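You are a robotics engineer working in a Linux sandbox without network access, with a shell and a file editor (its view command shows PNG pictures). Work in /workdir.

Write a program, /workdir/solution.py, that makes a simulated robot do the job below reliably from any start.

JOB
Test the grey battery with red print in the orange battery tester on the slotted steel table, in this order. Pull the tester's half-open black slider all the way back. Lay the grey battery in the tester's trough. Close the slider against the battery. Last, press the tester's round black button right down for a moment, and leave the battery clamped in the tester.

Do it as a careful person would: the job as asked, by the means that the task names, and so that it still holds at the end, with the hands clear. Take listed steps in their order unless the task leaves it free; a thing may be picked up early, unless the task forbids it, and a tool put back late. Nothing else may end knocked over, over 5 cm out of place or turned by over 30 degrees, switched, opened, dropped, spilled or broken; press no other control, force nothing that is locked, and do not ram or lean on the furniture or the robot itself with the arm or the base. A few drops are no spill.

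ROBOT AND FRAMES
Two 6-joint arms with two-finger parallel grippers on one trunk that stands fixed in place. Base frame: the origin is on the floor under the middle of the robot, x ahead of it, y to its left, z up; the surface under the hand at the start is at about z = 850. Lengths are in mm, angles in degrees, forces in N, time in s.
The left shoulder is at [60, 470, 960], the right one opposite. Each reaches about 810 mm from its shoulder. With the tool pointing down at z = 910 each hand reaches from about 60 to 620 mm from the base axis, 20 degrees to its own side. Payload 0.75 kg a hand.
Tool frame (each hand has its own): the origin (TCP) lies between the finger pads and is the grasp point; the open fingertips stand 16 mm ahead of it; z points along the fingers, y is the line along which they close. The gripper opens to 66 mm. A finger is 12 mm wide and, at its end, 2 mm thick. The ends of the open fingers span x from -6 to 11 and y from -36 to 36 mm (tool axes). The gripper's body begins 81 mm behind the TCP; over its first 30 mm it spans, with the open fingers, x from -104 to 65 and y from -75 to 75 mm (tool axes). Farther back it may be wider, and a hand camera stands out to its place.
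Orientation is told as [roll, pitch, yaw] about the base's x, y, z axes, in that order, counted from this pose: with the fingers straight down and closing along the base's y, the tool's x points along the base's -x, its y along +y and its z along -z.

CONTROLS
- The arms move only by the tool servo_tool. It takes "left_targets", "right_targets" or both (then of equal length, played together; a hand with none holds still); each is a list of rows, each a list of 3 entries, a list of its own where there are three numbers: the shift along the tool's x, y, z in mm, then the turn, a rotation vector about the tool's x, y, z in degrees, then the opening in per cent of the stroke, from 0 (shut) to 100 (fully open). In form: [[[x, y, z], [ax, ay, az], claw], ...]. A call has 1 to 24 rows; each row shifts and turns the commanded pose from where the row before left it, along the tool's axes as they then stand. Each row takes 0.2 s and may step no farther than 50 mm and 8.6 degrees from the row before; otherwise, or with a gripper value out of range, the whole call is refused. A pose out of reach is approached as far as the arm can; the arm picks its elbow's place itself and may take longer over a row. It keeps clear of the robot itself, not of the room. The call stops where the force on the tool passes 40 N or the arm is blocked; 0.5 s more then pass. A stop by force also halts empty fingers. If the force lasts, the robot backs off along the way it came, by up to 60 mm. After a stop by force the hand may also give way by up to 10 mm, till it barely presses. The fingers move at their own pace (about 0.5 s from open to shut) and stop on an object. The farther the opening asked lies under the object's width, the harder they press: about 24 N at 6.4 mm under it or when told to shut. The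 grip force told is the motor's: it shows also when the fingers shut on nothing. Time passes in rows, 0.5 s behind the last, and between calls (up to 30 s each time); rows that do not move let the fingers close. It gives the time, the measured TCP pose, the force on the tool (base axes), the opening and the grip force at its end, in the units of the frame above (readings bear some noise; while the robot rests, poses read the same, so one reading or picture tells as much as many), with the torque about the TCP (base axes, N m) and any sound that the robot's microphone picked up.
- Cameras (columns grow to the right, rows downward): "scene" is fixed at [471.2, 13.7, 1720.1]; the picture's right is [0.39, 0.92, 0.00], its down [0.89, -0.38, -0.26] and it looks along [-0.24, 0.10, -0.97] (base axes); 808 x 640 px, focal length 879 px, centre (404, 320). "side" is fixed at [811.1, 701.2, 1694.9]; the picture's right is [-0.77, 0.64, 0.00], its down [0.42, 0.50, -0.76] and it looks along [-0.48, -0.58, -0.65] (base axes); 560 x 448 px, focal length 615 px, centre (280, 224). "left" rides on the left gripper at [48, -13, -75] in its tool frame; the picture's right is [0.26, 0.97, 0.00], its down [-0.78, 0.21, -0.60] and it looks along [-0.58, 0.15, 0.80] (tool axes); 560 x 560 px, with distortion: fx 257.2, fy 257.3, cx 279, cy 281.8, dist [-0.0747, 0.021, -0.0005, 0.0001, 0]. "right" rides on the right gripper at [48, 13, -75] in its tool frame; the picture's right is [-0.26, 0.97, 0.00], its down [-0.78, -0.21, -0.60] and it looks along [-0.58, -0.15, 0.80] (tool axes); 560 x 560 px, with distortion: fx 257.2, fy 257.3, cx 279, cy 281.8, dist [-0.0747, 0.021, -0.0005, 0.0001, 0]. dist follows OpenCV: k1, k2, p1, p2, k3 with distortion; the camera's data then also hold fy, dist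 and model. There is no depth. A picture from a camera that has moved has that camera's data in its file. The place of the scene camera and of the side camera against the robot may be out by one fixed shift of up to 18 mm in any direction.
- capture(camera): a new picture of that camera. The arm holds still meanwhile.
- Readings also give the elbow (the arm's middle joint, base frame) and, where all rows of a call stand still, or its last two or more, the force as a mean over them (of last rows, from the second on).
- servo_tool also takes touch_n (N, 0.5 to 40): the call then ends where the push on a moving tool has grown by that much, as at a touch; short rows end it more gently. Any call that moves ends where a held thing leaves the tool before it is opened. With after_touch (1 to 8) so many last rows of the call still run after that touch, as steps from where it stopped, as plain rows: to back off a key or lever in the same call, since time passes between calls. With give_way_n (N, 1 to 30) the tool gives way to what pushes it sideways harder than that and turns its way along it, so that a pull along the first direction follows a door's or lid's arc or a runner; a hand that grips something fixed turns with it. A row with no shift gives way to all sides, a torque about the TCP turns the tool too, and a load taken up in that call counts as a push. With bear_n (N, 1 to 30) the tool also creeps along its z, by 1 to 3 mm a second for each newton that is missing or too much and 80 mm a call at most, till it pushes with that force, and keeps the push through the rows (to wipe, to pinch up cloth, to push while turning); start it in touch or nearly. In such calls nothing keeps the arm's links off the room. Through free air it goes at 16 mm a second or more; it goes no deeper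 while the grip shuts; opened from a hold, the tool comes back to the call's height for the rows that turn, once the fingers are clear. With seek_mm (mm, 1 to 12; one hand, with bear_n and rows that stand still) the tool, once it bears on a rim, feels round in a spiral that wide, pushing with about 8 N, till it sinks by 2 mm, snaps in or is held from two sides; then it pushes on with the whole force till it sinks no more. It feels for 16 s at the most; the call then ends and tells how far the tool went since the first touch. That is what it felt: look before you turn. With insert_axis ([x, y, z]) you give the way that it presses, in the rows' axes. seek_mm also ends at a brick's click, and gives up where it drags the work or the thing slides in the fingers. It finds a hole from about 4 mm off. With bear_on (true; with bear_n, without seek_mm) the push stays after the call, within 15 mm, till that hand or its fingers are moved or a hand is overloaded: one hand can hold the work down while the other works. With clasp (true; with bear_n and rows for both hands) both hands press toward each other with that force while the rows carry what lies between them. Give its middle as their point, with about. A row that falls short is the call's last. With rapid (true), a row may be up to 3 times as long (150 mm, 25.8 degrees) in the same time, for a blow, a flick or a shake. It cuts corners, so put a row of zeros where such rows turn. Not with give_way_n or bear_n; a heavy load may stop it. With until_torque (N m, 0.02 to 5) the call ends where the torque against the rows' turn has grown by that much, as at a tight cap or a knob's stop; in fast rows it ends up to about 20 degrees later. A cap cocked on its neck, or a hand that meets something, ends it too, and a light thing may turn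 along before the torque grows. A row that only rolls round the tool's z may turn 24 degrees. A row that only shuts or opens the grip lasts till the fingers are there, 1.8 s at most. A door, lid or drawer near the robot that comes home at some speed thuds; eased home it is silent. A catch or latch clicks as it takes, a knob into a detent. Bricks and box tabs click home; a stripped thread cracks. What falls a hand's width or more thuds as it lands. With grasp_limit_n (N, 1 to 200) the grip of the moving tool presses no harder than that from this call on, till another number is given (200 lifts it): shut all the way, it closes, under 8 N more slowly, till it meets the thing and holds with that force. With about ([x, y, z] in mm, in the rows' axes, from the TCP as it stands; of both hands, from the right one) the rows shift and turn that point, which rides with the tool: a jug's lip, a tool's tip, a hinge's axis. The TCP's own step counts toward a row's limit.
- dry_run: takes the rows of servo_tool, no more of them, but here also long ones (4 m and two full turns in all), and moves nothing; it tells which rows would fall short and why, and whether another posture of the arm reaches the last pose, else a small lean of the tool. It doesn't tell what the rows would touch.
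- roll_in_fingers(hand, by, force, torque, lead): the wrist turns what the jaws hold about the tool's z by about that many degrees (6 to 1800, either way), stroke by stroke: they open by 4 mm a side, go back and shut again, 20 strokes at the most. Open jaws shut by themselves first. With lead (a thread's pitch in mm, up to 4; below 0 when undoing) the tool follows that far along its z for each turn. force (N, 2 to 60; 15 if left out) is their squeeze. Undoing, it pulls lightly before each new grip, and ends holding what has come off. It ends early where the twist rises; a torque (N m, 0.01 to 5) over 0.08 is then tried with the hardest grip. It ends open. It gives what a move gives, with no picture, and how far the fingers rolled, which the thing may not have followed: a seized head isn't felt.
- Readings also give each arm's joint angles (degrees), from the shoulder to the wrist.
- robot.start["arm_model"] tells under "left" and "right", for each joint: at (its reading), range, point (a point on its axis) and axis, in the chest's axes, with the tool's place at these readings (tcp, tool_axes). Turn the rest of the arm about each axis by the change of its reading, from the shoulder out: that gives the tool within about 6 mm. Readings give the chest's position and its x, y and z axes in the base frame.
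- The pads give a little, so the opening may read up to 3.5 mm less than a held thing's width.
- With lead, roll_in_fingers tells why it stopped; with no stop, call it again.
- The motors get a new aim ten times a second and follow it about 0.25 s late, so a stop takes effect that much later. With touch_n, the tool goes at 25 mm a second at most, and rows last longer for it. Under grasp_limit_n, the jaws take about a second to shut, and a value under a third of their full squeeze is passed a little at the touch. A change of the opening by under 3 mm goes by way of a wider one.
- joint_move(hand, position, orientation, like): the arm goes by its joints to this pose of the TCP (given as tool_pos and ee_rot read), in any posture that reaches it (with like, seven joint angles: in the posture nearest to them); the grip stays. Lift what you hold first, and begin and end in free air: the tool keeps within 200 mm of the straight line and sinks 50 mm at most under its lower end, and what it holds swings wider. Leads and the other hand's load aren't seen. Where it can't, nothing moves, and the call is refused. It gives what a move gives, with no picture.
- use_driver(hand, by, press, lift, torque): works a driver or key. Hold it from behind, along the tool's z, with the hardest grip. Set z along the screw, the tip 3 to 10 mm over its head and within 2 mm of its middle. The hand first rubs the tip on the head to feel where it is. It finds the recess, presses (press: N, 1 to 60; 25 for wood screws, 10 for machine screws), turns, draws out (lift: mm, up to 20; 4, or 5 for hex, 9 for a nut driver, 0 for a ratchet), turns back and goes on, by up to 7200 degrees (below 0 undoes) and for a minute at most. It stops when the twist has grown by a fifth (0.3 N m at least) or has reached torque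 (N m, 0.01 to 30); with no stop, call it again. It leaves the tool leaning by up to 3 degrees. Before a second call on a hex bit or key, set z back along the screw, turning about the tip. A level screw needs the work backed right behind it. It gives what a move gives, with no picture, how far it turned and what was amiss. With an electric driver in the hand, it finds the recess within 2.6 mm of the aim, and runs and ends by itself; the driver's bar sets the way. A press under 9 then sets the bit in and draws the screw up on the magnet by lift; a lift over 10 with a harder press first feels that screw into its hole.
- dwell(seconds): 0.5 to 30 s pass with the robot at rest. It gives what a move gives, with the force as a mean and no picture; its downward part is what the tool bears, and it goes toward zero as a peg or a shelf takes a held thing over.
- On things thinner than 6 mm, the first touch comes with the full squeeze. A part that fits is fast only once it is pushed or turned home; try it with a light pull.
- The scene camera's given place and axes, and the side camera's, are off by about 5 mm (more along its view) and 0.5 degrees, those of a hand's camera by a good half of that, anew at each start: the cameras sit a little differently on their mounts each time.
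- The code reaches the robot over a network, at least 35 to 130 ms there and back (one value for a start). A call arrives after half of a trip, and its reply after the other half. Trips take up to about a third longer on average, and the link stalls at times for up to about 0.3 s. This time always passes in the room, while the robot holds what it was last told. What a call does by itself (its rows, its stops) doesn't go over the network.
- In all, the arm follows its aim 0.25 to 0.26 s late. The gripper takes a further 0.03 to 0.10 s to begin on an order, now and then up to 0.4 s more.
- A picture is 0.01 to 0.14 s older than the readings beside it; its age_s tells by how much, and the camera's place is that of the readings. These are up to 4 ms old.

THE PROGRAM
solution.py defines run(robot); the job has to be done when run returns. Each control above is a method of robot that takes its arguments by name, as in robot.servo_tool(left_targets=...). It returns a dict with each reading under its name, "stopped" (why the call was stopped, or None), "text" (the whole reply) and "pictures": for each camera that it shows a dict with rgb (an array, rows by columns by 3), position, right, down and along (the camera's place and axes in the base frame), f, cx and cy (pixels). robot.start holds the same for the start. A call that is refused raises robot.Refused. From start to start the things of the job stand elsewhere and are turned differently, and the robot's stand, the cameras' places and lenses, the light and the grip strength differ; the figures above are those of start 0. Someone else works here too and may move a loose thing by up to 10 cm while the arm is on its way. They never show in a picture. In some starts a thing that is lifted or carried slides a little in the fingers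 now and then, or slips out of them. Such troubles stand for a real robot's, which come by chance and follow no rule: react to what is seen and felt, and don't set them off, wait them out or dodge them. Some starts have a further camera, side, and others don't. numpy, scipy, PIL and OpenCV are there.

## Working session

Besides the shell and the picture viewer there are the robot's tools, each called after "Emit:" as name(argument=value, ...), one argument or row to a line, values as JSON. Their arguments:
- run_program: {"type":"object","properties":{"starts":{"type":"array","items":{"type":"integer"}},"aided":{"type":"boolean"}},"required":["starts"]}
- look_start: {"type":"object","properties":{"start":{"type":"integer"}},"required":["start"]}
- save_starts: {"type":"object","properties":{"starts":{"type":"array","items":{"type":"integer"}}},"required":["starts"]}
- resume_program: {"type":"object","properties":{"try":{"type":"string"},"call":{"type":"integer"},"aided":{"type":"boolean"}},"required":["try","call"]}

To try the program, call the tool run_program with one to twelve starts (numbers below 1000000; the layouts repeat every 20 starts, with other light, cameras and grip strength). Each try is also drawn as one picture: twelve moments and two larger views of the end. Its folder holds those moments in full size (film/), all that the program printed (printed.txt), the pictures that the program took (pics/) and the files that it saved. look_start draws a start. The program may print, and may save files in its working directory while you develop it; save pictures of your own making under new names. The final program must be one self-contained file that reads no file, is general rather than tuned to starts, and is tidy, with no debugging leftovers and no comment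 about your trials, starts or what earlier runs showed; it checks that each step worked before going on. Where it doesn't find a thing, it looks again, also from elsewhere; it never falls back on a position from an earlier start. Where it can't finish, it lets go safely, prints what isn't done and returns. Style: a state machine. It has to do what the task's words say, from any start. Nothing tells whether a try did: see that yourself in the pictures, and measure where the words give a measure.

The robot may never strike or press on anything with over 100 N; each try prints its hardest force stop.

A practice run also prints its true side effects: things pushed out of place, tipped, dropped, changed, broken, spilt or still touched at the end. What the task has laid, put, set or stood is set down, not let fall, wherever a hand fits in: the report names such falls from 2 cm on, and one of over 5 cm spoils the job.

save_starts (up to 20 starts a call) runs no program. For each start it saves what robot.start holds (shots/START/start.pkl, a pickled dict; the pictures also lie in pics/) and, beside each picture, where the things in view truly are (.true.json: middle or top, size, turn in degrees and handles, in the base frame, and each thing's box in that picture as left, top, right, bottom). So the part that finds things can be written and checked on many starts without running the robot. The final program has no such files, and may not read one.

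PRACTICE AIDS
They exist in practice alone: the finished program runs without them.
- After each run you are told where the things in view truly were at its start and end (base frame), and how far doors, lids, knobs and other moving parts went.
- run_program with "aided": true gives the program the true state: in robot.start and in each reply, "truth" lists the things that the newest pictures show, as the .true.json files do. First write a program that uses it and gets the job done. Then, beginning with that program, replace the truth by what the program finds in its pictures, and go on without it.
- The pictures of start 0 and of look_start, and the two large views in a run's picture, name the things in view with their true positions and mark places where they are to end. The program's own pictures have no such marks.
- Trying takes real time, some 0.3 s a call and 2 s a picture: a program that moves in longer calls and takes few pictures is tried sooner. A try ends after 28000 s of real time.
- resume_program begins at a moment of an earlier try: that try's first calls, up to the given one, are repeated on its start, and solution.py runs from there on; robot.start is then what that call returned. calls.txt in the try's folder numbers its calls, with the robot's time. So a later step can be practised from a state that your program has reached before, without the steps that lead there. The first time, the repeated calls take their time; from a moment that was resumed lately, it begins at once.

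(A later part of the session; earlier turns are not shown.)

```bash
cd /workdir && ls && ls runs | tail -20 && wc -l solution.py && grep -n -i -E "dbg|debug|trial|start [0-9]|open\(|imwrite|pickle|truth" solution.py | head
```

```text
__pycache__
bat0.py
cam.py
core.py
e1.py
e2.py
ev.py
fing.py
geo.py
lat.py
lib0.py
mk.sh
mont.py
pics
runs
sheet.py
shots
show.sh
solution.py
src
src_v1
src_v2
start0
summ.py
t1.py
t10.py
t11.py
t12.py
t13.py
t14.py
t15.py
t16.py
t17.py
t2.py
t3.py
t4.py
t5.py
t6.py
t7.py
t8.py
t9.py
t_maps.py
t_plan.py
t_vis.py
tab.py
tips.py
v
x_lie.py
009_start17
009_start18
009_start19
009_start21
010_start16
010_start19
010_start4
011_start16
011_start19
011_start4
012_start1090
012_start122
012_start243
012_start364
012_start39
012_start485
012_start606
012_start727
012_start848
012_start969
1214 solution.py
```

```bash
cd /workdir && sed -n 1,420p solution.py
```

```text
"""Test the grey battery with red print in the orange battery tester.

The joints are soft and their readings are some degrees out, so all fine moves
are closed over the hand cameras: the table's slots tell where a camera truly
is, and the outline of the fingers tells where it sits on its hand.

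Lengths are in mm, angles in degrees. A pose is a 4 x 4 matrix in the base frame.
"""
import collections
import enum
import itertools
from dataclasses import dataclass

import cv2
import numpy as np
from scipy.optimize import least_squares
from scipy.spatial import cKDTree
from scipy.spatial.transform import Rotation

TABLE_Z = 850.0
ROW_PITCH, SLOT_PITCH = 10.185, 20.683      # every other row is staggered by half a slot

# Tester frame: origin on the table under its middle, y along the trough
# towards the fixed (minus) contact, z up.
TESTER_HALF = np.array([42.5, 60.0])
DECK_Z = 22.0
TROUGH_X, CONTACT_Y = 12.5, 45.0
SLIDER_SHUT_Y, SLIDER_TRAVEL, SLIDER_TOP, SLIDER_WIDTH = -12.0, 30.0, 58.0, 24.0
BUTTON = np.array([-25.5, -35.0, 29.5])     # middle of its top
BUTTON_TRAVEL = 3.0
DISPLAY_MIDDLE, DISPLAY_HALF = np.array([-25.5, 23.0]), np.array([12.5, 28.5])

# Battery frame: origin in its middle, z towards the plus end with the red band.
RADIUS, HALF_LENGTH = 13.0, 25.0
BAND_FROM, BAND_TO = 15.0, 23.0

# Tool frame: the outline of an open finger as the hand camera sees it, each
# edge with a direction into the finger, and the middle of the fingers' ends.
STROKE = 66.0
FINGER_EDGES = (((-0.7, 33.0, 16.0), (-22.0, 38.7, -45.0), (1, 0, 0)),
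                ((8.8, 36.2, 16.0), (16.4, 50.5, -20.0), (-1, 0, 0)),
                ((-0.7, 33.0, 16.0), (8.8, 33.0, 16.0), (0, 0, -1)))
TIP = np.array([4.0, 0.0, 16.0])

UP = np.array([0.0, 0.0, 1.0])
FINGERS_DOWN = np.diag([-1.0, 1.0, -1.0])


# ---------------------------------------------------------------- geometry

def turn(vector):
    """Rotation matrix of a rotation vector."""
    return cv2.Rodrigues(np.radians(np.asarray(vector, float)))[0]


def turn_vector(matrix):
    return Rotation.from_matrix(matrix).as_rotvec(degrees=True)


def make_pose(point=(0, 0, 0), axes=None):
    pose = np.eye(4)
    pose[:3, 3] = point
    if axes is not None:
        pose[:3, :3] = axes
    return pose


def shifted(pose, by):
    return make_pose(pose[:3, 3] + by, pose[:3, :3])


def apply(pose, points):
    return np.asarray(points, float) @ pose[:3, :3].T + pose[:3, 3]


def distance(pose, other):
    return np.linalg.norm(pose[:3, 3] - other[:3, 3])


def angle_between(pose, other):
    return np.linalg.norm(turn_vector(pose[:3, :3] @ other[:3, :3].T))


def unit(vector):
    return vector / np.maximum(np.linalg.norm(vector, axis=-1, keepdims=True), 1e-9)


def azimuth(vector):
    return np.degrees(np.arctan2(vector[1], vector[0]))


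def wrapped(angle):
    return (angle + 180) % 360 - 180


def grid(*axes):
    return np.stack(np.meshgrid(*axes, indexing="ij"), -1).reshape(-1, len(axes)).astype(float)


def span(reach, step):
    return np.arange(-reach, reach + step / 2, step)


def ramp(value, zero, one):
    return np.clip((value - zero) / (one - zero), 0, 1)


def box_distance(points, half):
    """Signed distance from a rectangle about the origin, negative inside."""
    return (np.abs(points) - half).max(-1)


# ---------------------------------------------------------------- pictures

RED, ORANGE, LIGHT, PLAIN, SOLID = range(5)


def camera_pose(picture):
    axes = np.array([picture["right"], picture["down"], picture["along"]], float).T
    return make_pose(picture["position"], Rotation.from_matrix(axes).as_matrix())


class View:
    """A picture, the pose of its camera and the feature maps that patterns are matched on."""

    def __init__(self, picture, pose):
        self.pose = pose
        self.slots = np.zeros((0, 2))       # on the table, once the view is located
        f = picture["f"]
        self.lens = np.array([[f, 0, picture["cx"]], [0, picture.get("fy", f), picture["cy"]], [0, 0, 1.0]])
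        self.distortion = np.array(picture.get("dist", np.zeros(5)), float)

        rgb = picture["rgb"].astype(np.float32)
        green = rgb[..., 1]
        size = int(8 * f / max(pose[2, 3] - TABLE_Z, 100)) | 1      # a little wider than a slot
        around = cv2.blur(cv2.morphologyEx(green, cv2.MORPH_CLOSE, np.ones((size, size))), (3, 3))
        self.slot_mask = ((green < 0.65 * around) & (around > 70)).astype(np.uint8)

        # The steel between the slots sets the white balance and the scale of brightness.
        steel = (cv2.dilate(self.slot_mask, np.ones((7, 7))) > 0) & (green > 0.85 * around) & (green > 70)
        white = np.median(rgb[steel], axis=0) if steel.any() else np.full(3, 200.0, np.float32)
        r, g, b = np.moveaxis(cv2.GaussianBlur(rgb, (0, 0), 0.6) / white, -1, 0)
        yellowness = (g - b) / np.maximum(r - g, 0.02)
        red = ramp(r - g, 0.06, 0.3) * ramp(yellowness, 0.3, 0.15) * ramp(b - g, 0.15, 0.08) * ramp(g, 1.0, 0.85)
        orange = ramp(r - b, 0.08, 0.5) * ramp(yellowness, 0.15, 0.3) * ramp(yellowness, 2.5, 1.5)
        plain = ramp(green / (around + 1), 0.5, 0.8) * ramp(r, 0.25, 0.35) * (1 - orange)
        plain = np.maximum(plain, ramp(red, 0.0, 0.3))
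        solid = ramp(cv2.morphologyEx(np.maximum(r, g), cv2.MORPH_CLOSE, np.ones((5, 5))), 0.85, 0.2)
        self.maps = [m.astype(np.float32) for m in (red, orange, ramp(g, 0.3, 1.0), plain, solid)]

    @property
    def eye(self):
        return self.pose[:3, 3]

    @property
    def located(self):
        return len(self.slots) > 0

    def project(self, points):
        local = (points - self.eye) @ self.pose[:3, :3]
        depth = np.maximum(local[..., 2], 1e-3)
        x, y = np.clip(local[..., 0] / depth, -3, 3), np.clip(local[..., 1] / depth, -3, 3)
        k1, k2, p1, p2, k3 = self.distortion
        rr = x * x + y * y
        gain = 1 + rr * (k1 + rr * (k2 + rr * k3))
        u = x * gain + 2 * p1 * x * y + p2 * (rr + 2 * x * x)
        v = y * gain + 2 * p2 * x * y + p1 * (rr + 2 * y * y)
        return u * self.lens[0, 0] + self.lens[0, 2], v * self.lens[1, 1] + self.lens[1, 2]

    def rays(self, pixels):
        flat = cv2.undistortPoints(np.asarray(pixels, float).reshape(-1, 1, 2), self.lens, self.distortion)
        return np.c_[flat.reshape(-1, 2), np.ones(len(flat))] @ self.pose[:3, :3].T

    def on_level(self, pixel, z):
        """The point at height z that a pixel shows, or None where it looks past that level."""
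        ray = self.rays(pixel)[0]
        reach = (z - self.eye[2]) / ray[2] if abs(ray[2]) > 0.03 else -1
        return self.eye + reach * ray if reach > 0 else None

    def sample(self, feature, points):
        """A feature map at points given as an array of poses by points by 3."""
        u, v = self.project(points)
        return cv2.remap(self.maps[feature], u.astype(np.float32), v.astype(np.float32), cv2.INTER_LINEAR)

    def blobs(self, feature, level, min_pixels):
        """The middle pixel and the size of each blob of a feature, the largest first."""
        _, _, stats, middles = cv2.connectedComponentsWithStats((self.maps[feature] > level).astype(np.uint8))
        return [(middles[i], stats[i, 4]) for i in 1 + np.argsort(-stats[1:, 4]) if stats[i, 4] >= min_pixels]

    def slot_rays(self):
        """Rays to the dark blobs that have the size of a slot."""
        _, _, stats, middles = cv2.connectedComponentsWithStats(self.slot_mask, connectivity=4)
        rays = self.rays(middles)
        steep = np.maximum(-rays[:, 2], 1e-3)
        area = stats[:, 4] * ((self.eye[2] - TABLE_Z) / self.lens[0, 0]) ** 2 / steep ** 3
        rows, columns = self.slot_mask.shape
        whole = (stats[:, :2].min(1) > 0) & (stats[:, 0] + stats[:, 2] < columns) & (stats[:, 1] + stats[:, 3] < rows)
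        return rays[whole & (steep > 0.2) & (stats[:, 4] >= 8) & (area > 22) & (area < 130)]


class Table:
    """The slot pattern: locates cameras over it and notes where it was seen bare."""

    def __init__(self, view):
        self.anchor = None
        self.bare = np.zeros((0, 2))
        slots = self._hits(view.slot_rays(), view.eye, np.zeros(4))
        angles = np.radians(np.arange(-90.0, 90.0))
        fit = np.zeros(len(angles))
        if len(slots) > 1:
            steps = np.diff(slots[cKDTree(slots).query_pairs(30, output_type="ndarray")], axis=1)[:, 0]
            fit = np.cos(2 * np.pi / ROW_PITCH * steps @ [np.cos(angles), np.sin(angles)]).sum(0)
        self.axes = turn(UP * np.degrees(angles[fit.argmax()]))[:2, :2]

    @staticmethod
    def _hits(rays, eye, error):
        """Where rays meet the table, with the camera turned by error[:3] and raised by error[3]."""
        rays = rays @ turn(error[:3]).T
        return eye[:2] + rays[:, :2] * ((TABLE_Z - eye[2] - error[3]) / rays[:, 2:])

    def _nearest_node(self, offsets):
        across, along = np.moveaxis(offsets @ self.axes, -1, 0)
        nodes = []
        for row in (np.floor(across / ROW_PITCH), np.floor(across / ROW_PITCH) + 1):
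            column = np.round(along / SLOT_PITCH - row / 2) + row / 2
            nodes.append(np.stack([row * ROW_PITCH, column * SLOT_PITCH], -1) @ self.axes.T)
        first, second = (np.linalg.norm(node - offsets, axis=-1, keepdims=True) for node in nodes)
        return np.where(first < second, *nodes)

    def _grow(self, rays, eye, seed, apart):
        """Fit the camera's error and a slot's place to ever wider rings of slots about that one."""
        x = np.r_[np.zeros(4), seed]
        for radius in (18, 28, 40, 60, 90, 130, 200, 400):
            hits = self._hits(rays, eye, x)
            nodes = self._nearest_node(hits - x[4:])
            near = (apart < radius) & (np.linalg.norm(hits - x[4:] - nodes, axis=1) < (4 if radius < 50 else 2))
            weight = 300 / np.hypot(np.linalg.norm(hits[near] - eye[:2], axis=1), eye[2] - TABLE_Z)

            def misfit(x):
                off = self._hits(rays[near], eye, x) - x[4:] - nodes[near]
                return np.r_[(off * weight[:, None]).ravel(), x[:3] / 3.5, x[3] / 8]

            x = least_squares(misfit, x, loss="soft_l1", max_nfev=8).x
        hits = self._hits(rays, eye, x) - x[4:]
        return x, hits[np.linalg.norm(hits - self._nearest_node(hits), axis=1) < 1.0] + x[4:]

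    def locate(self, view):
        """Correct the view's pose. Along the table it goes to the nearest place that fits the slots."""
        rays, eye = view.slot_rays(), view.eye
        if len(rays) < 25:
            return view
        hits = self._hits(rays, eye, np.zeros(4))
        apart = np.linalg.norm(hits[:, None] - hits, axis=2)
        seeds = np.flatnonzero((apart < 28).sum(1) >= 8)
        seeds = seeds[np.argsort(np.linalg.norm(hits[seeds] - eye[:2], axis=1))]
        error, slots = None, ()
        for seed in seeds[:48:6]:
            x, fitting = self._grow(rays, eye, hits[seed], apart[seed])
            if len(fitting) > len(slots):
                error, slots = x, fitting
            if len(slots) > 0.7 * len(rays):
                break
        if len(slots) < max(25, 0.5 * len(rays)):
            return view
        if self.anchor is None:
            self.anchor = error[4:]
        offset = error[4:] - self.anchor
        shift = self._nearest_node(offset) - offset
        view.pose = make_pose(eye + np.r_[shift, error[3]], turn(error[:3]) @ view.pose[:3, :3])
        view.slots = slots + shift
        return view

    def note_bare(self, slots):
        self.bare = np.unique(np.vstack([self.bare, np.round(slots / 4) * 4]), axis=0)

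    def gap(self, points):
        """How far each point lies from table that was seen bare."""
        return cKDTree(self.bare).query(points[..., :2])[0]


# ---------------------------------------------------------------- finding things

def match(view, pattern, poses):
    """Score of a pattern, a list of (feature, weight, points), at each of some poses."""
    score = np.zeros(len(poses))
    for feature, weight, points in pattern:
        if len(points):
            placed = points @ poses[:, :3, :3].transpose(0, 2, 1) + poses[:, None, :3, 3]
            score += weight * view.sample(feature, placed).mean(1)
    return score


def search(view, pattern, pose_of, candidates, steps, rounds=5):
    """The best of the candidate parameters, refined on ever finer grids. Returns them and their score."""
    offsets = grid(*[(-1, -0.5, 0, 0.5, 1)] * len(steps)) * steps
    candidates = np.asarray(candidates, float)
    for _ in range(rounds + 1):
        scores = match(view, pattern, pose_of(candidates))
        best = candidates[scores.argmax()]
        candidates, offsets = best + offsets, offsets * 0.55
    return best, scores.max()


def shift_poses(shifts):
    poses = np.tile(np.eye(4), (len(shifts), 1, 1))
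    poses[:, :3, 3] = shifts
    return poses


def level_poses(params, z):
    """Poses at height z from rows of x, y and yaw."""
    poses = shift_poses(np.c_[params[:, :2], np.full(len(params), z)])
    poses[:, :3, :3] = Rotation.from_rotvec(params[:, 2:] * UP, degrees=True).as_matrix()
    return poses


def at_height(points, z):
    return np.c_[points, np.full(len(points), z)]


def find_camera_shift(view):
    """How far a hand camera sits from its told place, from the open fingers in a view in the tool frame."""
    def outline(widths):
        inside, outside = [], []
        for side, (start, end, inward) in itertools.product((-1, 1), FINGER_EDGES):
            start, end = np.array([start, end]) * [1, side, 1]
            points = np.linspace(start, end, int(np.linalg.norm(end - start) / 2) + 2)[1:-1]
            normals = unit(np.cross(points - view.eye, end - start))
            normals *= np.sign(normals @ inward)[:, None] * np.linalg.norm(points - view.eye, axis=1)[:, None] / 100
            inside += [points + width * normals for width in widths]
            outside += [points - width * normals for width in widths]
        return [(SOLID, 1, np.vstack(inside)), (SOLID, -1, np.vstack(outside))]

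    shift, _ = search(view, outline((1.0, 2.5)), shift_poses, grid(span(10, 2), span(8, 2), span(12, 2)), (2, 2, 2), 2)
    shift, score = search(view, outline((0.4, 0.9)), shift_poses, [shift], (1.2, 1.2, 1.2))
    return -shift if score > 0.3 else None


def tester_pattern(width, step):
    """Orange deck against the display and the button's ring, in a strip along their edges."""
    points = grid(span(TESTER_HALF[0] + width, step), span(TESTER_HALF[1] + width, step))
    from_marks = np.minimum(box_distance(points - DISPLAY_MIDDLE, DISPLAY_HALF),
                            np.linalg.norm(points - BUTTON[:2], axis=1) - 10.5)
    on_deck = box_distance(points, TESTER_HALF) < -1.5
    return [(ORANGE, 1, at_height(points[on_deck & (from_marks > 0) & (from_marks < width)], DECK_Z + 0.5)),
            (ORANGE, -1, at_height(points[(from_marks < 0) & (from_marks > -width)], DECK_Z + 0.5))]


TESTER_ROUGH, TESTER_FINE = tester_pattern(12, 4.3), tester_pattern(1.6, 0.83)


def find_tester(view, near=None):
    """The tester's pose, or None. With near, it is sought about that pose only."""
    def pose_of(params):
        return level_poses(params, TABLE_Z)

    if near is None:
        middles = [view.on_level(pixel, TABLE_Z + DECK_Z) for pixel, _ in view.blobs(ORANGE, 0.5, 150)[:2]]
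        guesses = [np.r_[middle[:2], 0] + grid(span(30, 6), span(30, 6), np.arange(0, 360, 12))
                   for middle in middles if middle is not None]
    else:
        guesses = [np.r_[near[:2, 3], azimuth(near[:2, 0])] + grid(span(24, 4), span(24, 4), span(6, 6))]
    for candidates in guesses:
        params, rough = search(view, TESTER_ROUGH, pose_of, candidates, (4, 4, 6), 2)
        params, fine = search(view, TESTER_FINE, pose_of, params + grid(span(3, 1), span(3, 1), span(4, 2)), (1, 1, 1.5))
        if fine > 0.25 and rough + fine > 0.8:
            return pose_of(params[None])[0]
    return None


def find_slider(view, tester):
    """How far the slider is open, from the white cross on its black top, or None."""
    points = grid(span(9, 0.5), span(4.5, 0.5))
    cross = np.minimum(box_distance(points, [3.5, 1.0]), box_distance(points, [1.0, 3.5])) <= 0
    pattern = [(LIGHT, 1, at_height(points[cross], 0)), (LIGHT, -1, at_height(points[~cross], 0)),
               (ORANGE, -1, at_height(points, 0))]

    def pose_of(params):
        return tester @ shift_poses(at_height(params * [1, -1] + [TROUGH_X, SLIDER_SHUT_Y], SLIDER_TOP))

    params, score = search(view, pattern, pose_of, grid(span(2, 1), np.arange(-4, SLIDER_TRAVEL + 5)), (0.7, 0.7), 3)
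    return params[1] if score > 0.2 else None


def battery_pattern(eye):
    """The battery as seen from a point in its own frame: a red band on a plain body."""
    facing = np.arctan2(eye[1], eye[0])
    limb = np.arccos(RADIUS / max(np.hypot(eye[0], eye[1]), RADIUS + 0.5))

    def mantle(start, end, step):
        across, along = grid(np.linspace(-0.97, 0.97, 17), np.arange(start + step / 2, end, step)).T
        angle = facing + np.arcsin(across * np.sin(limb))
        return np.c_[RADIUS * np.cos(angle), RADIUS * np.sin(angle), along]

    def beside(start, end, step):
        side, out, along = grid((-1, 1), (0.5, 1.5, 2.5), np.arange(start + step / 2, end, step)).T
        angle = facing + side * limb
        return np.c_[(RADIUS + out) * np.cos(angle), (RADIUS + out) * np.sin(angle), along]

    body = mantle(-HALF_LENGTH + 1, BAND_FROM, 2)
    return [(RED, 1.0, mantle(BAND_FROM, BAND_TO, 1)),
            (RED, -0.45, mantle(BAND_FROM - 3, BAND_FROM, 1)),
            (RED, -0.45, mantle(BAND_TO, BAND_TO + 3, 1)),
            (RED, -0.3, beside(BAND_FROM, BAND_TO, 1)),
            (PLAIN, 0.8, body),
            (PLAIN, -0.15, beside(-HALF_LENGTH, BAND_FROM, 1))]


def fit_battery(view, pose_of, candidate_sets, steps):
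    """The best pose of a family and its score, which is 0 unless the picture shows the battery there."""
    def pattern_at(params):
        return battery_pattern(apply(np.linalg.inv(pose_of(params[None])[0]), view.eye))

    params, _ = max((search(view, pattern_at(candidates.mean(0)), pose_of, candidates, steps, 0)
                     for candidates in candidate_sets), key=lambda found: found[1])
    for scale in (1.0, 0.4):
        pattern = pattern_at(params)
        params, score = search(view, pattern, pose_of, [params], scale * np.array(steps), 3)
    pose = pose_of(params[None])
    band, below, above, beside, body, _ = (match(view, [(feature, 1, points)], pose)[0] for feature, _, points in pattern)
```

```bash
cd /workdir && sed -n 420,820p solution.py
```

```text
    band, below, above, beside, body, _ = (match(view, [(feature, 1, points)], pose)[0] for feature, _, points in pattern)
    shown = score > 0.75 and band > 0.25 and body > 0.72 and max(below, above, beside) < 0.75 * band
    return pose[0], score if shown else 0.0


LYING = make_pose(axes=turn([0, 90, 0]))    # the battery's z along x, its x down


def find_battery(view, tester, near, reach):
    """The battery's pose and score near a point: standing, or lying on the table or the tester. Or (None, 0)."""
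    band_middle = (BAND_FROM + BAND_TO) / 2

    def standing(params):
        return shift_poses(at_height(params, TABLE_Z + HALF_LENGTH))

    def lying(z):
        return lambda params: level_poses(params, z) @ LYING @ make_pose(-UP * band_middle)

    def band_at(pixel, pixels, height):
        point = view.on_level(pixel, TABLE_Z + height)
        if point is None or np.linalg.norm(point[:2] - near[:2]) > reach:
            return None
        area = pixels * (np.linalg.norm(point - view.eye) / view.lens[0, 0]) ** 2
        return point if 20 < area < 900 else None

    def lying_guesses(band, yaw):
        """Seen aslant, the band's upper side seems shifted along the axis, away from the camera."""
        axis = turn(UP * yaw)[:, 0]
        slant = unit(view.eye - band) @ axis
        middle = band + 0.8 * RADIUS * slant / np.sqrt(1 - slant ** 2) * axis
        return np.r_[middle[:2], yaw] + grid(span(6, 3), span(6, 3), span(10, 10))

    found = [(None, 0.0)]
    for pixel, pixels in view.blobs(RED, 0.3, 6):
        band = band_at(pixel, pixels, HALF_LENGTH + band_middle)
        if band is not None:
            middle = band[:2] + 0.8 * RADIUS * unit(band[:2] - view.eye[:2])
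            found.append(fit_battery(view, standing, [middle + grid(span(12, 2), span(12, 2))], (2, 2)))
        for floor in (0.0, DECK_Z):
            band = band_at(pixel, pixels, floor + RADIUS)
            if band is None:
                continue
            from_tester = box_distance(apply(np.linalg.inv(tester), band)[:2], TESTER_HALF)
            if (from_tester < 15) if floor else (from_tester > -15):
                guesses = [lying_guesses(band, yaw) for yaw in range(0, 360, 30)]
                found.append(fit_battery(view, lying(band[2]), guesses, (3, 3, 8)))
        if len(found) > 12:
            break
    return max(found, key=lambda pair: pair[1])


def find_laid_battery(view, tester):
    """How far the battery in the trough is from the fixed contact, or None unless it lies there, plus end to the slider."""
    def pose_of(params):
        places = np.c_[params[:, 0] + TROUGH_X, CONTACT_Y - HALF_LENGTH - params[:, 1], params[:, 2] - 90]
        return tester @ level_poses(places, DECK_Z + RADIUS) @ LYING

    pose, score = fit_battery(view, pose_of, [grid(span(2, 2), np.arange(-2, 34, 2), [0])], (1, 1.5, 2))
    return CONTACT_Y - HALF_LENGTH - apply(np.linalg.inv(tester), pose[:3, 3])[1] if score else None


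def find_held_battery(view, tool, grip):
    """The battery's pose in the tool frame, about the grip that is expected, or None."""
    def pose_of(params):
        slid = shift_poses(params[:, [0, 0, 1]] * [1, 0, 1])
        slid[:, :3, :3] = Rotation.from_rotvec(params[:, 2:] * [0, 1, 0], degrees=True).as_matrix()
        return tool @ grip @ slid

    around = grid(span(6, 3), span(28, 2), span(8, 8))
    pose, score = fit_battery(view, pose_of, [around + [0, 0, swing] for swing in (0, -24, 24)], (2, 1.5, 6))
    return np.linalg.inv(tool) @ pose if score else None


# ---------------------------------------------------------------- arms

class Trouble(Exception):
    """A step did not work out."""


class Kinematics:
    """One arm's six joints, from the robot's own model of them."""

    JOINTS = [0, 1, 3, 4, 5, 6]
    MARGINS = np.array([3, 3, 22, 3, 3, 3])     # kept from the joints' ends, so that the elbow never straightens

    def __init__(self, start, hand):
        model = start["arm_model"][hand]
        chest = make_pose(start["chest position"], np.array(start["chest axes"]).T)
        self.home = np.array(model["at"])[self.JOINTS]
        self.limits = np.array(model["range"])[self.JOINTS].T + [self.MARGINS, -self.MARGINS]
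        self.points = apply(chest, model["point"])[self.JOINTS]
        self.axes = unit(np.array(model["axis"])[self.JOINTS] @ chest[:3, :3].T)
        self.tool = chest @ make_pose(model["tcp"], Rotation.from_matrix(np.array(model["tool_axes"]).T).as_matrix())
        self.shoulder = self.points[1]
        self.upper_arm, self.forearm, self.hand = np.linalg.norm(
            np.diff([*self.points[[1, 2, 4]], self.tool[:3, 3]], axis=0), axis=1)

    def forward(self, joints):
        """The tool's pose, and its change per radian of each joint."""
        link, axes, points = np.eye(4), [], []
        for axis, point, angle in zip(self.axes, self.points, joints - self.home):
            axes.append(link[:3, :3] @ axis)
            points.append(apply(link, point))
            rotation = turn(axis * angle)
            link = link @ make_pose(point - rotation @ point, rotation)
        pose = link @ self.tool
        return pose, np.vstack([np.cross(axes, pose[:3, 3] - points).T, self.hand * np.transpose(axes)])

    def inverse(self, goal, joints, offsets=0):
        """The joint readings that come nearest to a pose, starting from these ones."""
        def miss(joints):
            pose = self.forward(joints + offsets)[0]
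            return np.r_[pose[:3, 3] - goal[:3, 3], self.hand * np.radians(turn_vector(pose[:3, :3] @ goal[:3, :3].T))]

        return least_squares(miss, np.clip(joints, *self.limits), lambda joints: np.radians(self.forward(joints + offsets)[1]),
                             bounds=self.limits, method="dogbox", xtol=1e-5, max_nfev=30).x

    def lean_and_twist(self, pose):
        """The fingers' lean from straight down, as a rotation vector, and the hand's yaw under it."""
        fingers = pose[:3, 2]
        lean = unit(np.cross(-UP, fingers)) * np.degrees(np.arccos(np.clip(-fingers[2], -1, 1)))
        outward = azimuth(pose[:3, 3] - self.shoulder)
        return lean, outward + wrapped(azimuth(-turn(-lean) @ pose[:3, 0]) - outward)

    def strain(self, pose):
        """0 for an easy pose, 1 and more for one that is nearly stretched, singular or at a joint's end."""
        reach = pose[:3, 3] - self.hand * pose[:3, 2] - self.shoulder
        length = np.linalg.norm(reach)
        if not 150 < length < self.upper_arm + self.forearm:
            return np.inf
        along = reach / length
        above = unit(UP - along * along[2])
        cosine = (length ** 2 + self.forearm ** 2 - self.upper_arm ** 2) / (2 * length * self.forearm)
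        forearm = cosine * along - np.sqrt(1 - cosine ** 2) * above
        bend = np.degrees(np.arccos(np.clip(forearm @ pose[:3, 2], -1, 1)))
        upward = unit(UP - forearm * forearm[2]) @ pose[:3, 2]
        roll = np.degrees(np.arccos(np.clip(unit(np.cross(forearm, pose[:3, 2])) @ pose[:3, 1], -1, 1)))
        twist = max(roll, abs(self.lean_and_twist(pose)[1] - azimuth(pose[:3, 3] - self.shoulder)))
        stretch = length / (self.upper_arm + self.forearm)
        return max(0, (stretch - 0.85) / 0.115, (42 - bend) / 20, (bend - 95) / 15, upward / 0.2, (twist - 145) / 20)

    def line(self, start, goal, step, turn_step, easing=()):
        """Poses along a straight line, with the wrist turning the way it can. Easing splits the last step."""
        (lean0, twist0), (lean1, twist1) = self.lean_and_twist(start), self.lean_and_twist(goal)
        shift = goal[:3, 3] - start[:3, 3]
        angle = np.linalg.norm(lean1 - lean0) + abs(twist1 - twist0)
        count = int(max(np.linalg.norm(shift) / step, angle / turn_step)) + 1
        shares = np.r_[np.arange(1, count), count - np.array(easing), count] / count
        return [make_pose(start[:3, 3] + share * shift, turn(lean0 + share * (lean1 - lean0))
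                          @ turn(UP * (twist0 + share * (twist1 - twist0))) @ FINGERS_DOWN) for share in shares]


class Arm:
    """An arm with its hand camera. Its poses are true ones: the readings, corrected by what the looks showed."""

    # First guess of how far each joint trails its command, as it turns up or down.
    TRAIL = {1: (0.15, 0.45, 0.55, 0.25, 0.1, 0.25), -1: (-0.15, -1.5, -0.3, -0.25, -0.45, -0.25)}
    LEAST_STEP = np.array([0.04, 0.05, 0.07, 0.2, 0.12, 0.3])
    # How far the six joints, and the slots along x and y, may be from where they are taken to be.
    OFFSET_SPREAD = np.array([1, 1, 1, 2, 2, 2, 10, 10.0])
    LOOK_SPREAD = np.array([1, 1, 4, 0.8, 0.8, 0.8])

    def __init__(self, robot, hand, table):
        self.robot, self.hand, self.table = robot, hand, table
        self.kinematics = Kinematics(robot.start, hand)
        self._read(robot.start)
        self.command = self.joints
        self.trail = {way: np.array(trail) for way, trail in self.TRAIL.items()}
        self.opening = STROKE
        self.offsets, self.certainty = np.zeros(8), np.diag(self.OFFSET_SPREAD ** -2)
        self.shift, self.rotation = np.zeros(3), np.eye(3)      # what the offsets left unexplained at the last look
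        self.mount = np.linalg.inv(self.pose) @ camera_pose(robot.start["pictures"][hand])
        self.calibrated = False

    def _read(self, reply):
        axes = Rotation.from_euler("xyz", reply[f"{self.hand}_ee_rot"], degrees=True).as_matrix() @ FINGERS_DOWN
        self.width = reply[f"{self.hand}_gripper_width"]
        rounded = np.array(reply[f"{self.hand}_joint angles"])[Kinematics.JOINTS]
        self.joints = self.kinematics.inverse(make_pose(reply[f"{self.hand}_tool_pos"], axes), rounded)

    @property
    def reckoned(self):
        return self.kinematics.forward(self.joints + self.offsets[:6])[0]

    @property
    def pose(self):
        return self._pose_at(self.joints)

    def _pose_at(self, joints):
        reckoned = self.kinematics.forward(joints + self.offsets[:6])[0]
        return make_pose(reckoned[:3, 3] + self.shift, self.rotation @ reckoned[:3, :3])

    def _learn(self, pose):
        """Refine the joints' offsets by recursive least squares, from a true pose of the hand."""
        reckoned, jacobian = self.kinematics.forward(self.joints + self.offsets[:6])
        effect = np.c_[np.vstack([np.radians(jacobian[:3]), jacobian[3:] / self.kinematics.hand]), np.eye(6, 2)]
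        miss = np.r_[pose[:3, 3] - reckoned[:3, 3], turn_vector(pose[:3, :3] @ reckoned[:3, :3].T)]
        miss[:2] -= self.offsets[6:]
        weighted = effect.T / self.LOOK_SPREAD ** 2
        self.certainty += weighted @ effect
        self.offsets += np.linalg.solve(self.certainty, weighted @ miss)
        reckoned = self.reckoned
        self.shift, self.rotation = pose[:3, 3] - reckoned[:3, 3], pose[:3, :3] @ reckoned[:3, :3].T

    def look(self, picture=None):
        """Take a picture and learn from it where the hand truly is."""
        picture = picture or self.robot.capture(camera=self.hand)["pictures"][self.hand]
        view = View(picture, self.pose @ self.mount)
        if not self.calibrated and self.width > STROKE - 1.5:
            view.pose = self.mount
            shift = find_camera_shift(view)
            if shift is not None:
                self.mount, self.calibrated = shifted(self.mount, shift), True
            view.pose = self.pose @ self.mount
        if self.table.locate(view).located:
            self.table.note_bare(view.slots)
            self._learn(view.pose @ np.linalg.inv(self.mount))
        return view

    def _route(self, goal, step):
        """Joint readings along the straight line to a pose, or as near to it as the arm gets."""
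        goal = make_pose(goal[:3, 3] - self.shift, self.rotation.T @ goal[:3, :3])
        route = [self.joints]
        for pose in self.kinematics.line(self.reckoned, goal, step, 6, (0.45, 0.15)):
            route.append(self.kinematics.inverse(pose, route[-1], self.offsets[:6]))
        return route

    def _commands(self, route):
        """Joint commands for a route, each ahead of its joint by as much as that trails."""
        commands, ahead, ways = [self.command], self.command - self.joints, np.zeros(6)
        for before, joints in zip(route, route[1:]):
            turning = np.abs(route[-1] - before) + np.abs(joints - before) > self.LEAST_STEP
            ways = np.where(turning, np.sign(joints - before), ways)
            wanted = np.select([ways > 0, ways < 0], [self.trail[1], self.trail[-1]], ahead)
            if np.abs(wanted - ahead).max() > 0.3:
                commands.append(before + wanted)
            ahead = wanted
            commands.append(joints + ahead)
        return commands, ways

    def _send(self, commands, **options):
        poses = [self.kinematics.forward(joints)[0] for joints in commands]
        rows = []
        for before, after in zip(poses, poses[1:]):
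            change = np.linalg.inv(before) @ after
            shift, rotation = change[:3, 3], turn_vector(change[:3, :3])
            parts = int(max(np.linalg.norm(shift) / 48, np.linalg.norm(rotation) / 8.4)) + 1
            rows += [[(turn(-rotation * part / parts) @ shift / parts).tolist(), (rotation / parts).tolist(),
                      100 * self.opening / STROKE] for part in range(parts)]
        for first in range(0, len(rows), 24):
            reply = self.robot.servo_tool(**{f"{self.hand}_targets": rows[first:first + 24]}, **options)
            self._read(reply)
            if reply["stopped"]:
                self.command = self.joints
                raise Trouble(f"the {self.hand} hand was stopped: {reply['stopped']}")
        self.command = commands[-1]

    def move(self, goal, step=25.0, touching=False):
        """Go straight to a pose. A move through free air also teaches how far the joints trail."""
        commands, ways = self._commands(self._route(goal, step))
        self._send(commands)
        if not touching:
            surprise = sum((ways == way) * (self.command - self.joints - trail) for way, trail in self.trail.items())
            for way, trail in self.trail.items():
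                trail += np.where(ways == way, 0.45, 0.25) * surprise

    def cruise(self, goal):
        """Go a long way in legs. A look between them keeps count of the slots, which all look alike."""
        for pose in self.kinematics.line(self.pose, goal, 140, 50)[:-1]:
            self.move(pose, 35)
            self.look()
        self.move(goal, 35)

    def error(self, goal):
        """How far the fingertips are from where a pose has them, and by what angle the hand is off."""
        return apply(goal, TIP) - apply(self.pose, TIP), angle_between(goal, self.pose)

    def settle(self, goal, within=2.0):
        """Go to a pose and correct by eye until the hand is there. Returns the last view."""
        nearest = self._pose_at(self._route(goal, 50)[-1])
        if distance(nearest, goal) > within or angle_between(nearest, goal) > within:
            raise Trouble(f"the {self.hand} hand cannot reach {np.round(goal[:3, 3])}")
        for attempt in range(7):
            self.move(goal, 12)
            view = self.look()
            off, angle = self.error(goal)
            slack = 1 + 0.25 * attempt
            if view.located and np.linalg.norm(off) < within * slack and angle < within * slack:
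                return view
        raise Trouble(f"the {self.hand} hand does not settle at {np.round(goal[:3, 3])}")

    def grip(self, opening, force=200):
        self.opening = opening
        self._send([self.command] * 3, grasp_limit_n=force)


# ---------------------------------------------------------------- planning the grasp

GRIP_POINT = np.array([4.0, 0.0, 10.0])
LAY_LEANS = (35, 25, 15)        # of the hand towards the plus end, as it lays the battery
WIDE_OF_BATTERY = 50.0          # opening with which the fingers come and go
HAND_POINTS = np.vstack([
    grid((-5, 10), (-28, -16, 16, 28), (15,)), grid((-12, 14), (-44, -22, 22, 44), (-15,)),
    grid((-22, 33), (-62, -31, 0, 31, 62), (-45,)), grid((62,), (-28, 0, 28), (-66, -85)),
    grid((-25, 25), span(80, 40), (-82,)), grid((-108,), (-25, 0, 25), (-96, -125))])


def grip_pose(lean):
    """The battery in the tool frame. Lean 0 holds it crosswise, 90 holds it from its plus end."""
    return make_pose(GRIP_POINT, turn([0, -90 - lean, 0]))


def hand_on(battery, lean):
    return battery @ np.linalg.inv(grip_pose(lean))


def standoff(pose):
    """Above and behind a grasp, from where the hand camera sees the battery well."""
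    return shifted(pose, UP * 65 + 25 * unit((pose[:3, 0] - pose[:3, 2]) * [1, 1, 0]))


def is_standing(battery):
    return battery[2, 2] > 0.7


def trough_pose(tester):
    """The battery in the trough, plus end to the slider and a little short of the fixed contact."""
    return tester @ make_pose([TROUGH_X, CONTACT_Y - HALF_LENGTH - 10, DECK_Z + RADIUS], turn(UP * -90)) @ LYING


def hand_over_tester(tester, point, lean, tool_point=GRIP_POINT):
    """The hand with its fingers closing across the trough and one of its points at a point of the tester."""
    axes = hand_on(trough_pose(tester), lean)[:3, :3]
    return make_pose(apply(tester, point) - axes @ tool_point, axes)


def tester_height(points):
    """A bound on the tester's height at points of its frame, 0 beside it."""
    parts = (((0, 0), TESTER_HALF, DECK_Z + 4), (BUTTON[:2], (8, 8), BUTTON[2] + 2),
             ((TROUGH_X, CONTACT_Y + 5), (16, 5), DECK_Z + 30),
             ((TROUGH_X, SLIDER_SHUT_Y - SLIDER_TRAVEL), (12, 6), SLIDER_TOP + 4))
    return np.max([top * (box_distance(points[:, :2] - middle, half) < 4) for middle, half, top in parts], axis=0)


@dataclass
class Grasp:
    arm: Arm
    lean: float
    roll: float                 # about the battery's own axis
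    cost: float
    spot: np.ndarray = None     # where the battery is to be set down, unless it goes into the trough

    def rolled(self, battery):
        return battery @ make_pose(axes=turn(UP * self.roll))

    def hand_pose(self, battery):
        return hand_on(self.rolled(battery), self.lean)


@dataclass
class Planner:
    """Chooses how to take the battery so that it can be laid with its plus end to the slider."""

    table: Table
    tester: np.ndarray
    worker: Arm
    arms: list
    tried: list                 # hand poses of grasps that came to nothing

    def cost(self, arm, pose, battery):
        """Strain on the arm, and the hand's low parts near the tester or over table not seen bare."""
        strain = max(arm.kinematics.strain(pose), arm.kinematics.strain(standoff(pose)))
        if strain > 1:
            return np.inf
        points = apply(pose, HAND_POINTS)
        low = points[points[:, 2] < TABLE_Z + 68]
        local = apply(np.linalg.inv(self.tester), low)
        height = tester_height(local)
        if (local[:, 2] < height + 1).any():
            return np.inf
        beside = (height == 0) & (np.linalg.norm(low[:, :2] - battery[:2, 3], axis=1) > 25)
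        unknown = ramp(self.table.gap(low[beside]), 12, 24).sum()
        near_tester = ramp(box_distance(local[beside, :2], TESTER_HALF), 22, 4).max(initial=0)
        return strain + 0.8 * unknown + near_tester

    def grasps(self, arm, battery, leans):
        found = []
        for lean in leans:
            if is_standing(battery):
                outward = azimuth(battery[:3, 3] - arm.kinematics.shoulder) - azimuth(battery[:3, 0])
                ways = [(outward + aside, abs(aside) / 200) for aside in span(90 if lean > 50 else 60, 10)]
            else:
                ways = [(0 if lean <= 90 else 180, 0.0)]
            for roll, extra in ways:
                grasp = Grasp(arm, lean, roll, extra)
                pose = grasp.hand_pose(battery)
                grasp.cost += self.cost(arm, pose, battery)
                grasp.cost += sum(distance(pose, old) < 40 and angle_between(pose, old) < 25 for old in self.tried)
                if grasp.cost < np.inf:
                    found.append(grasp)
        return sorted(found, key=lambda grasp: grasp.cost)
```

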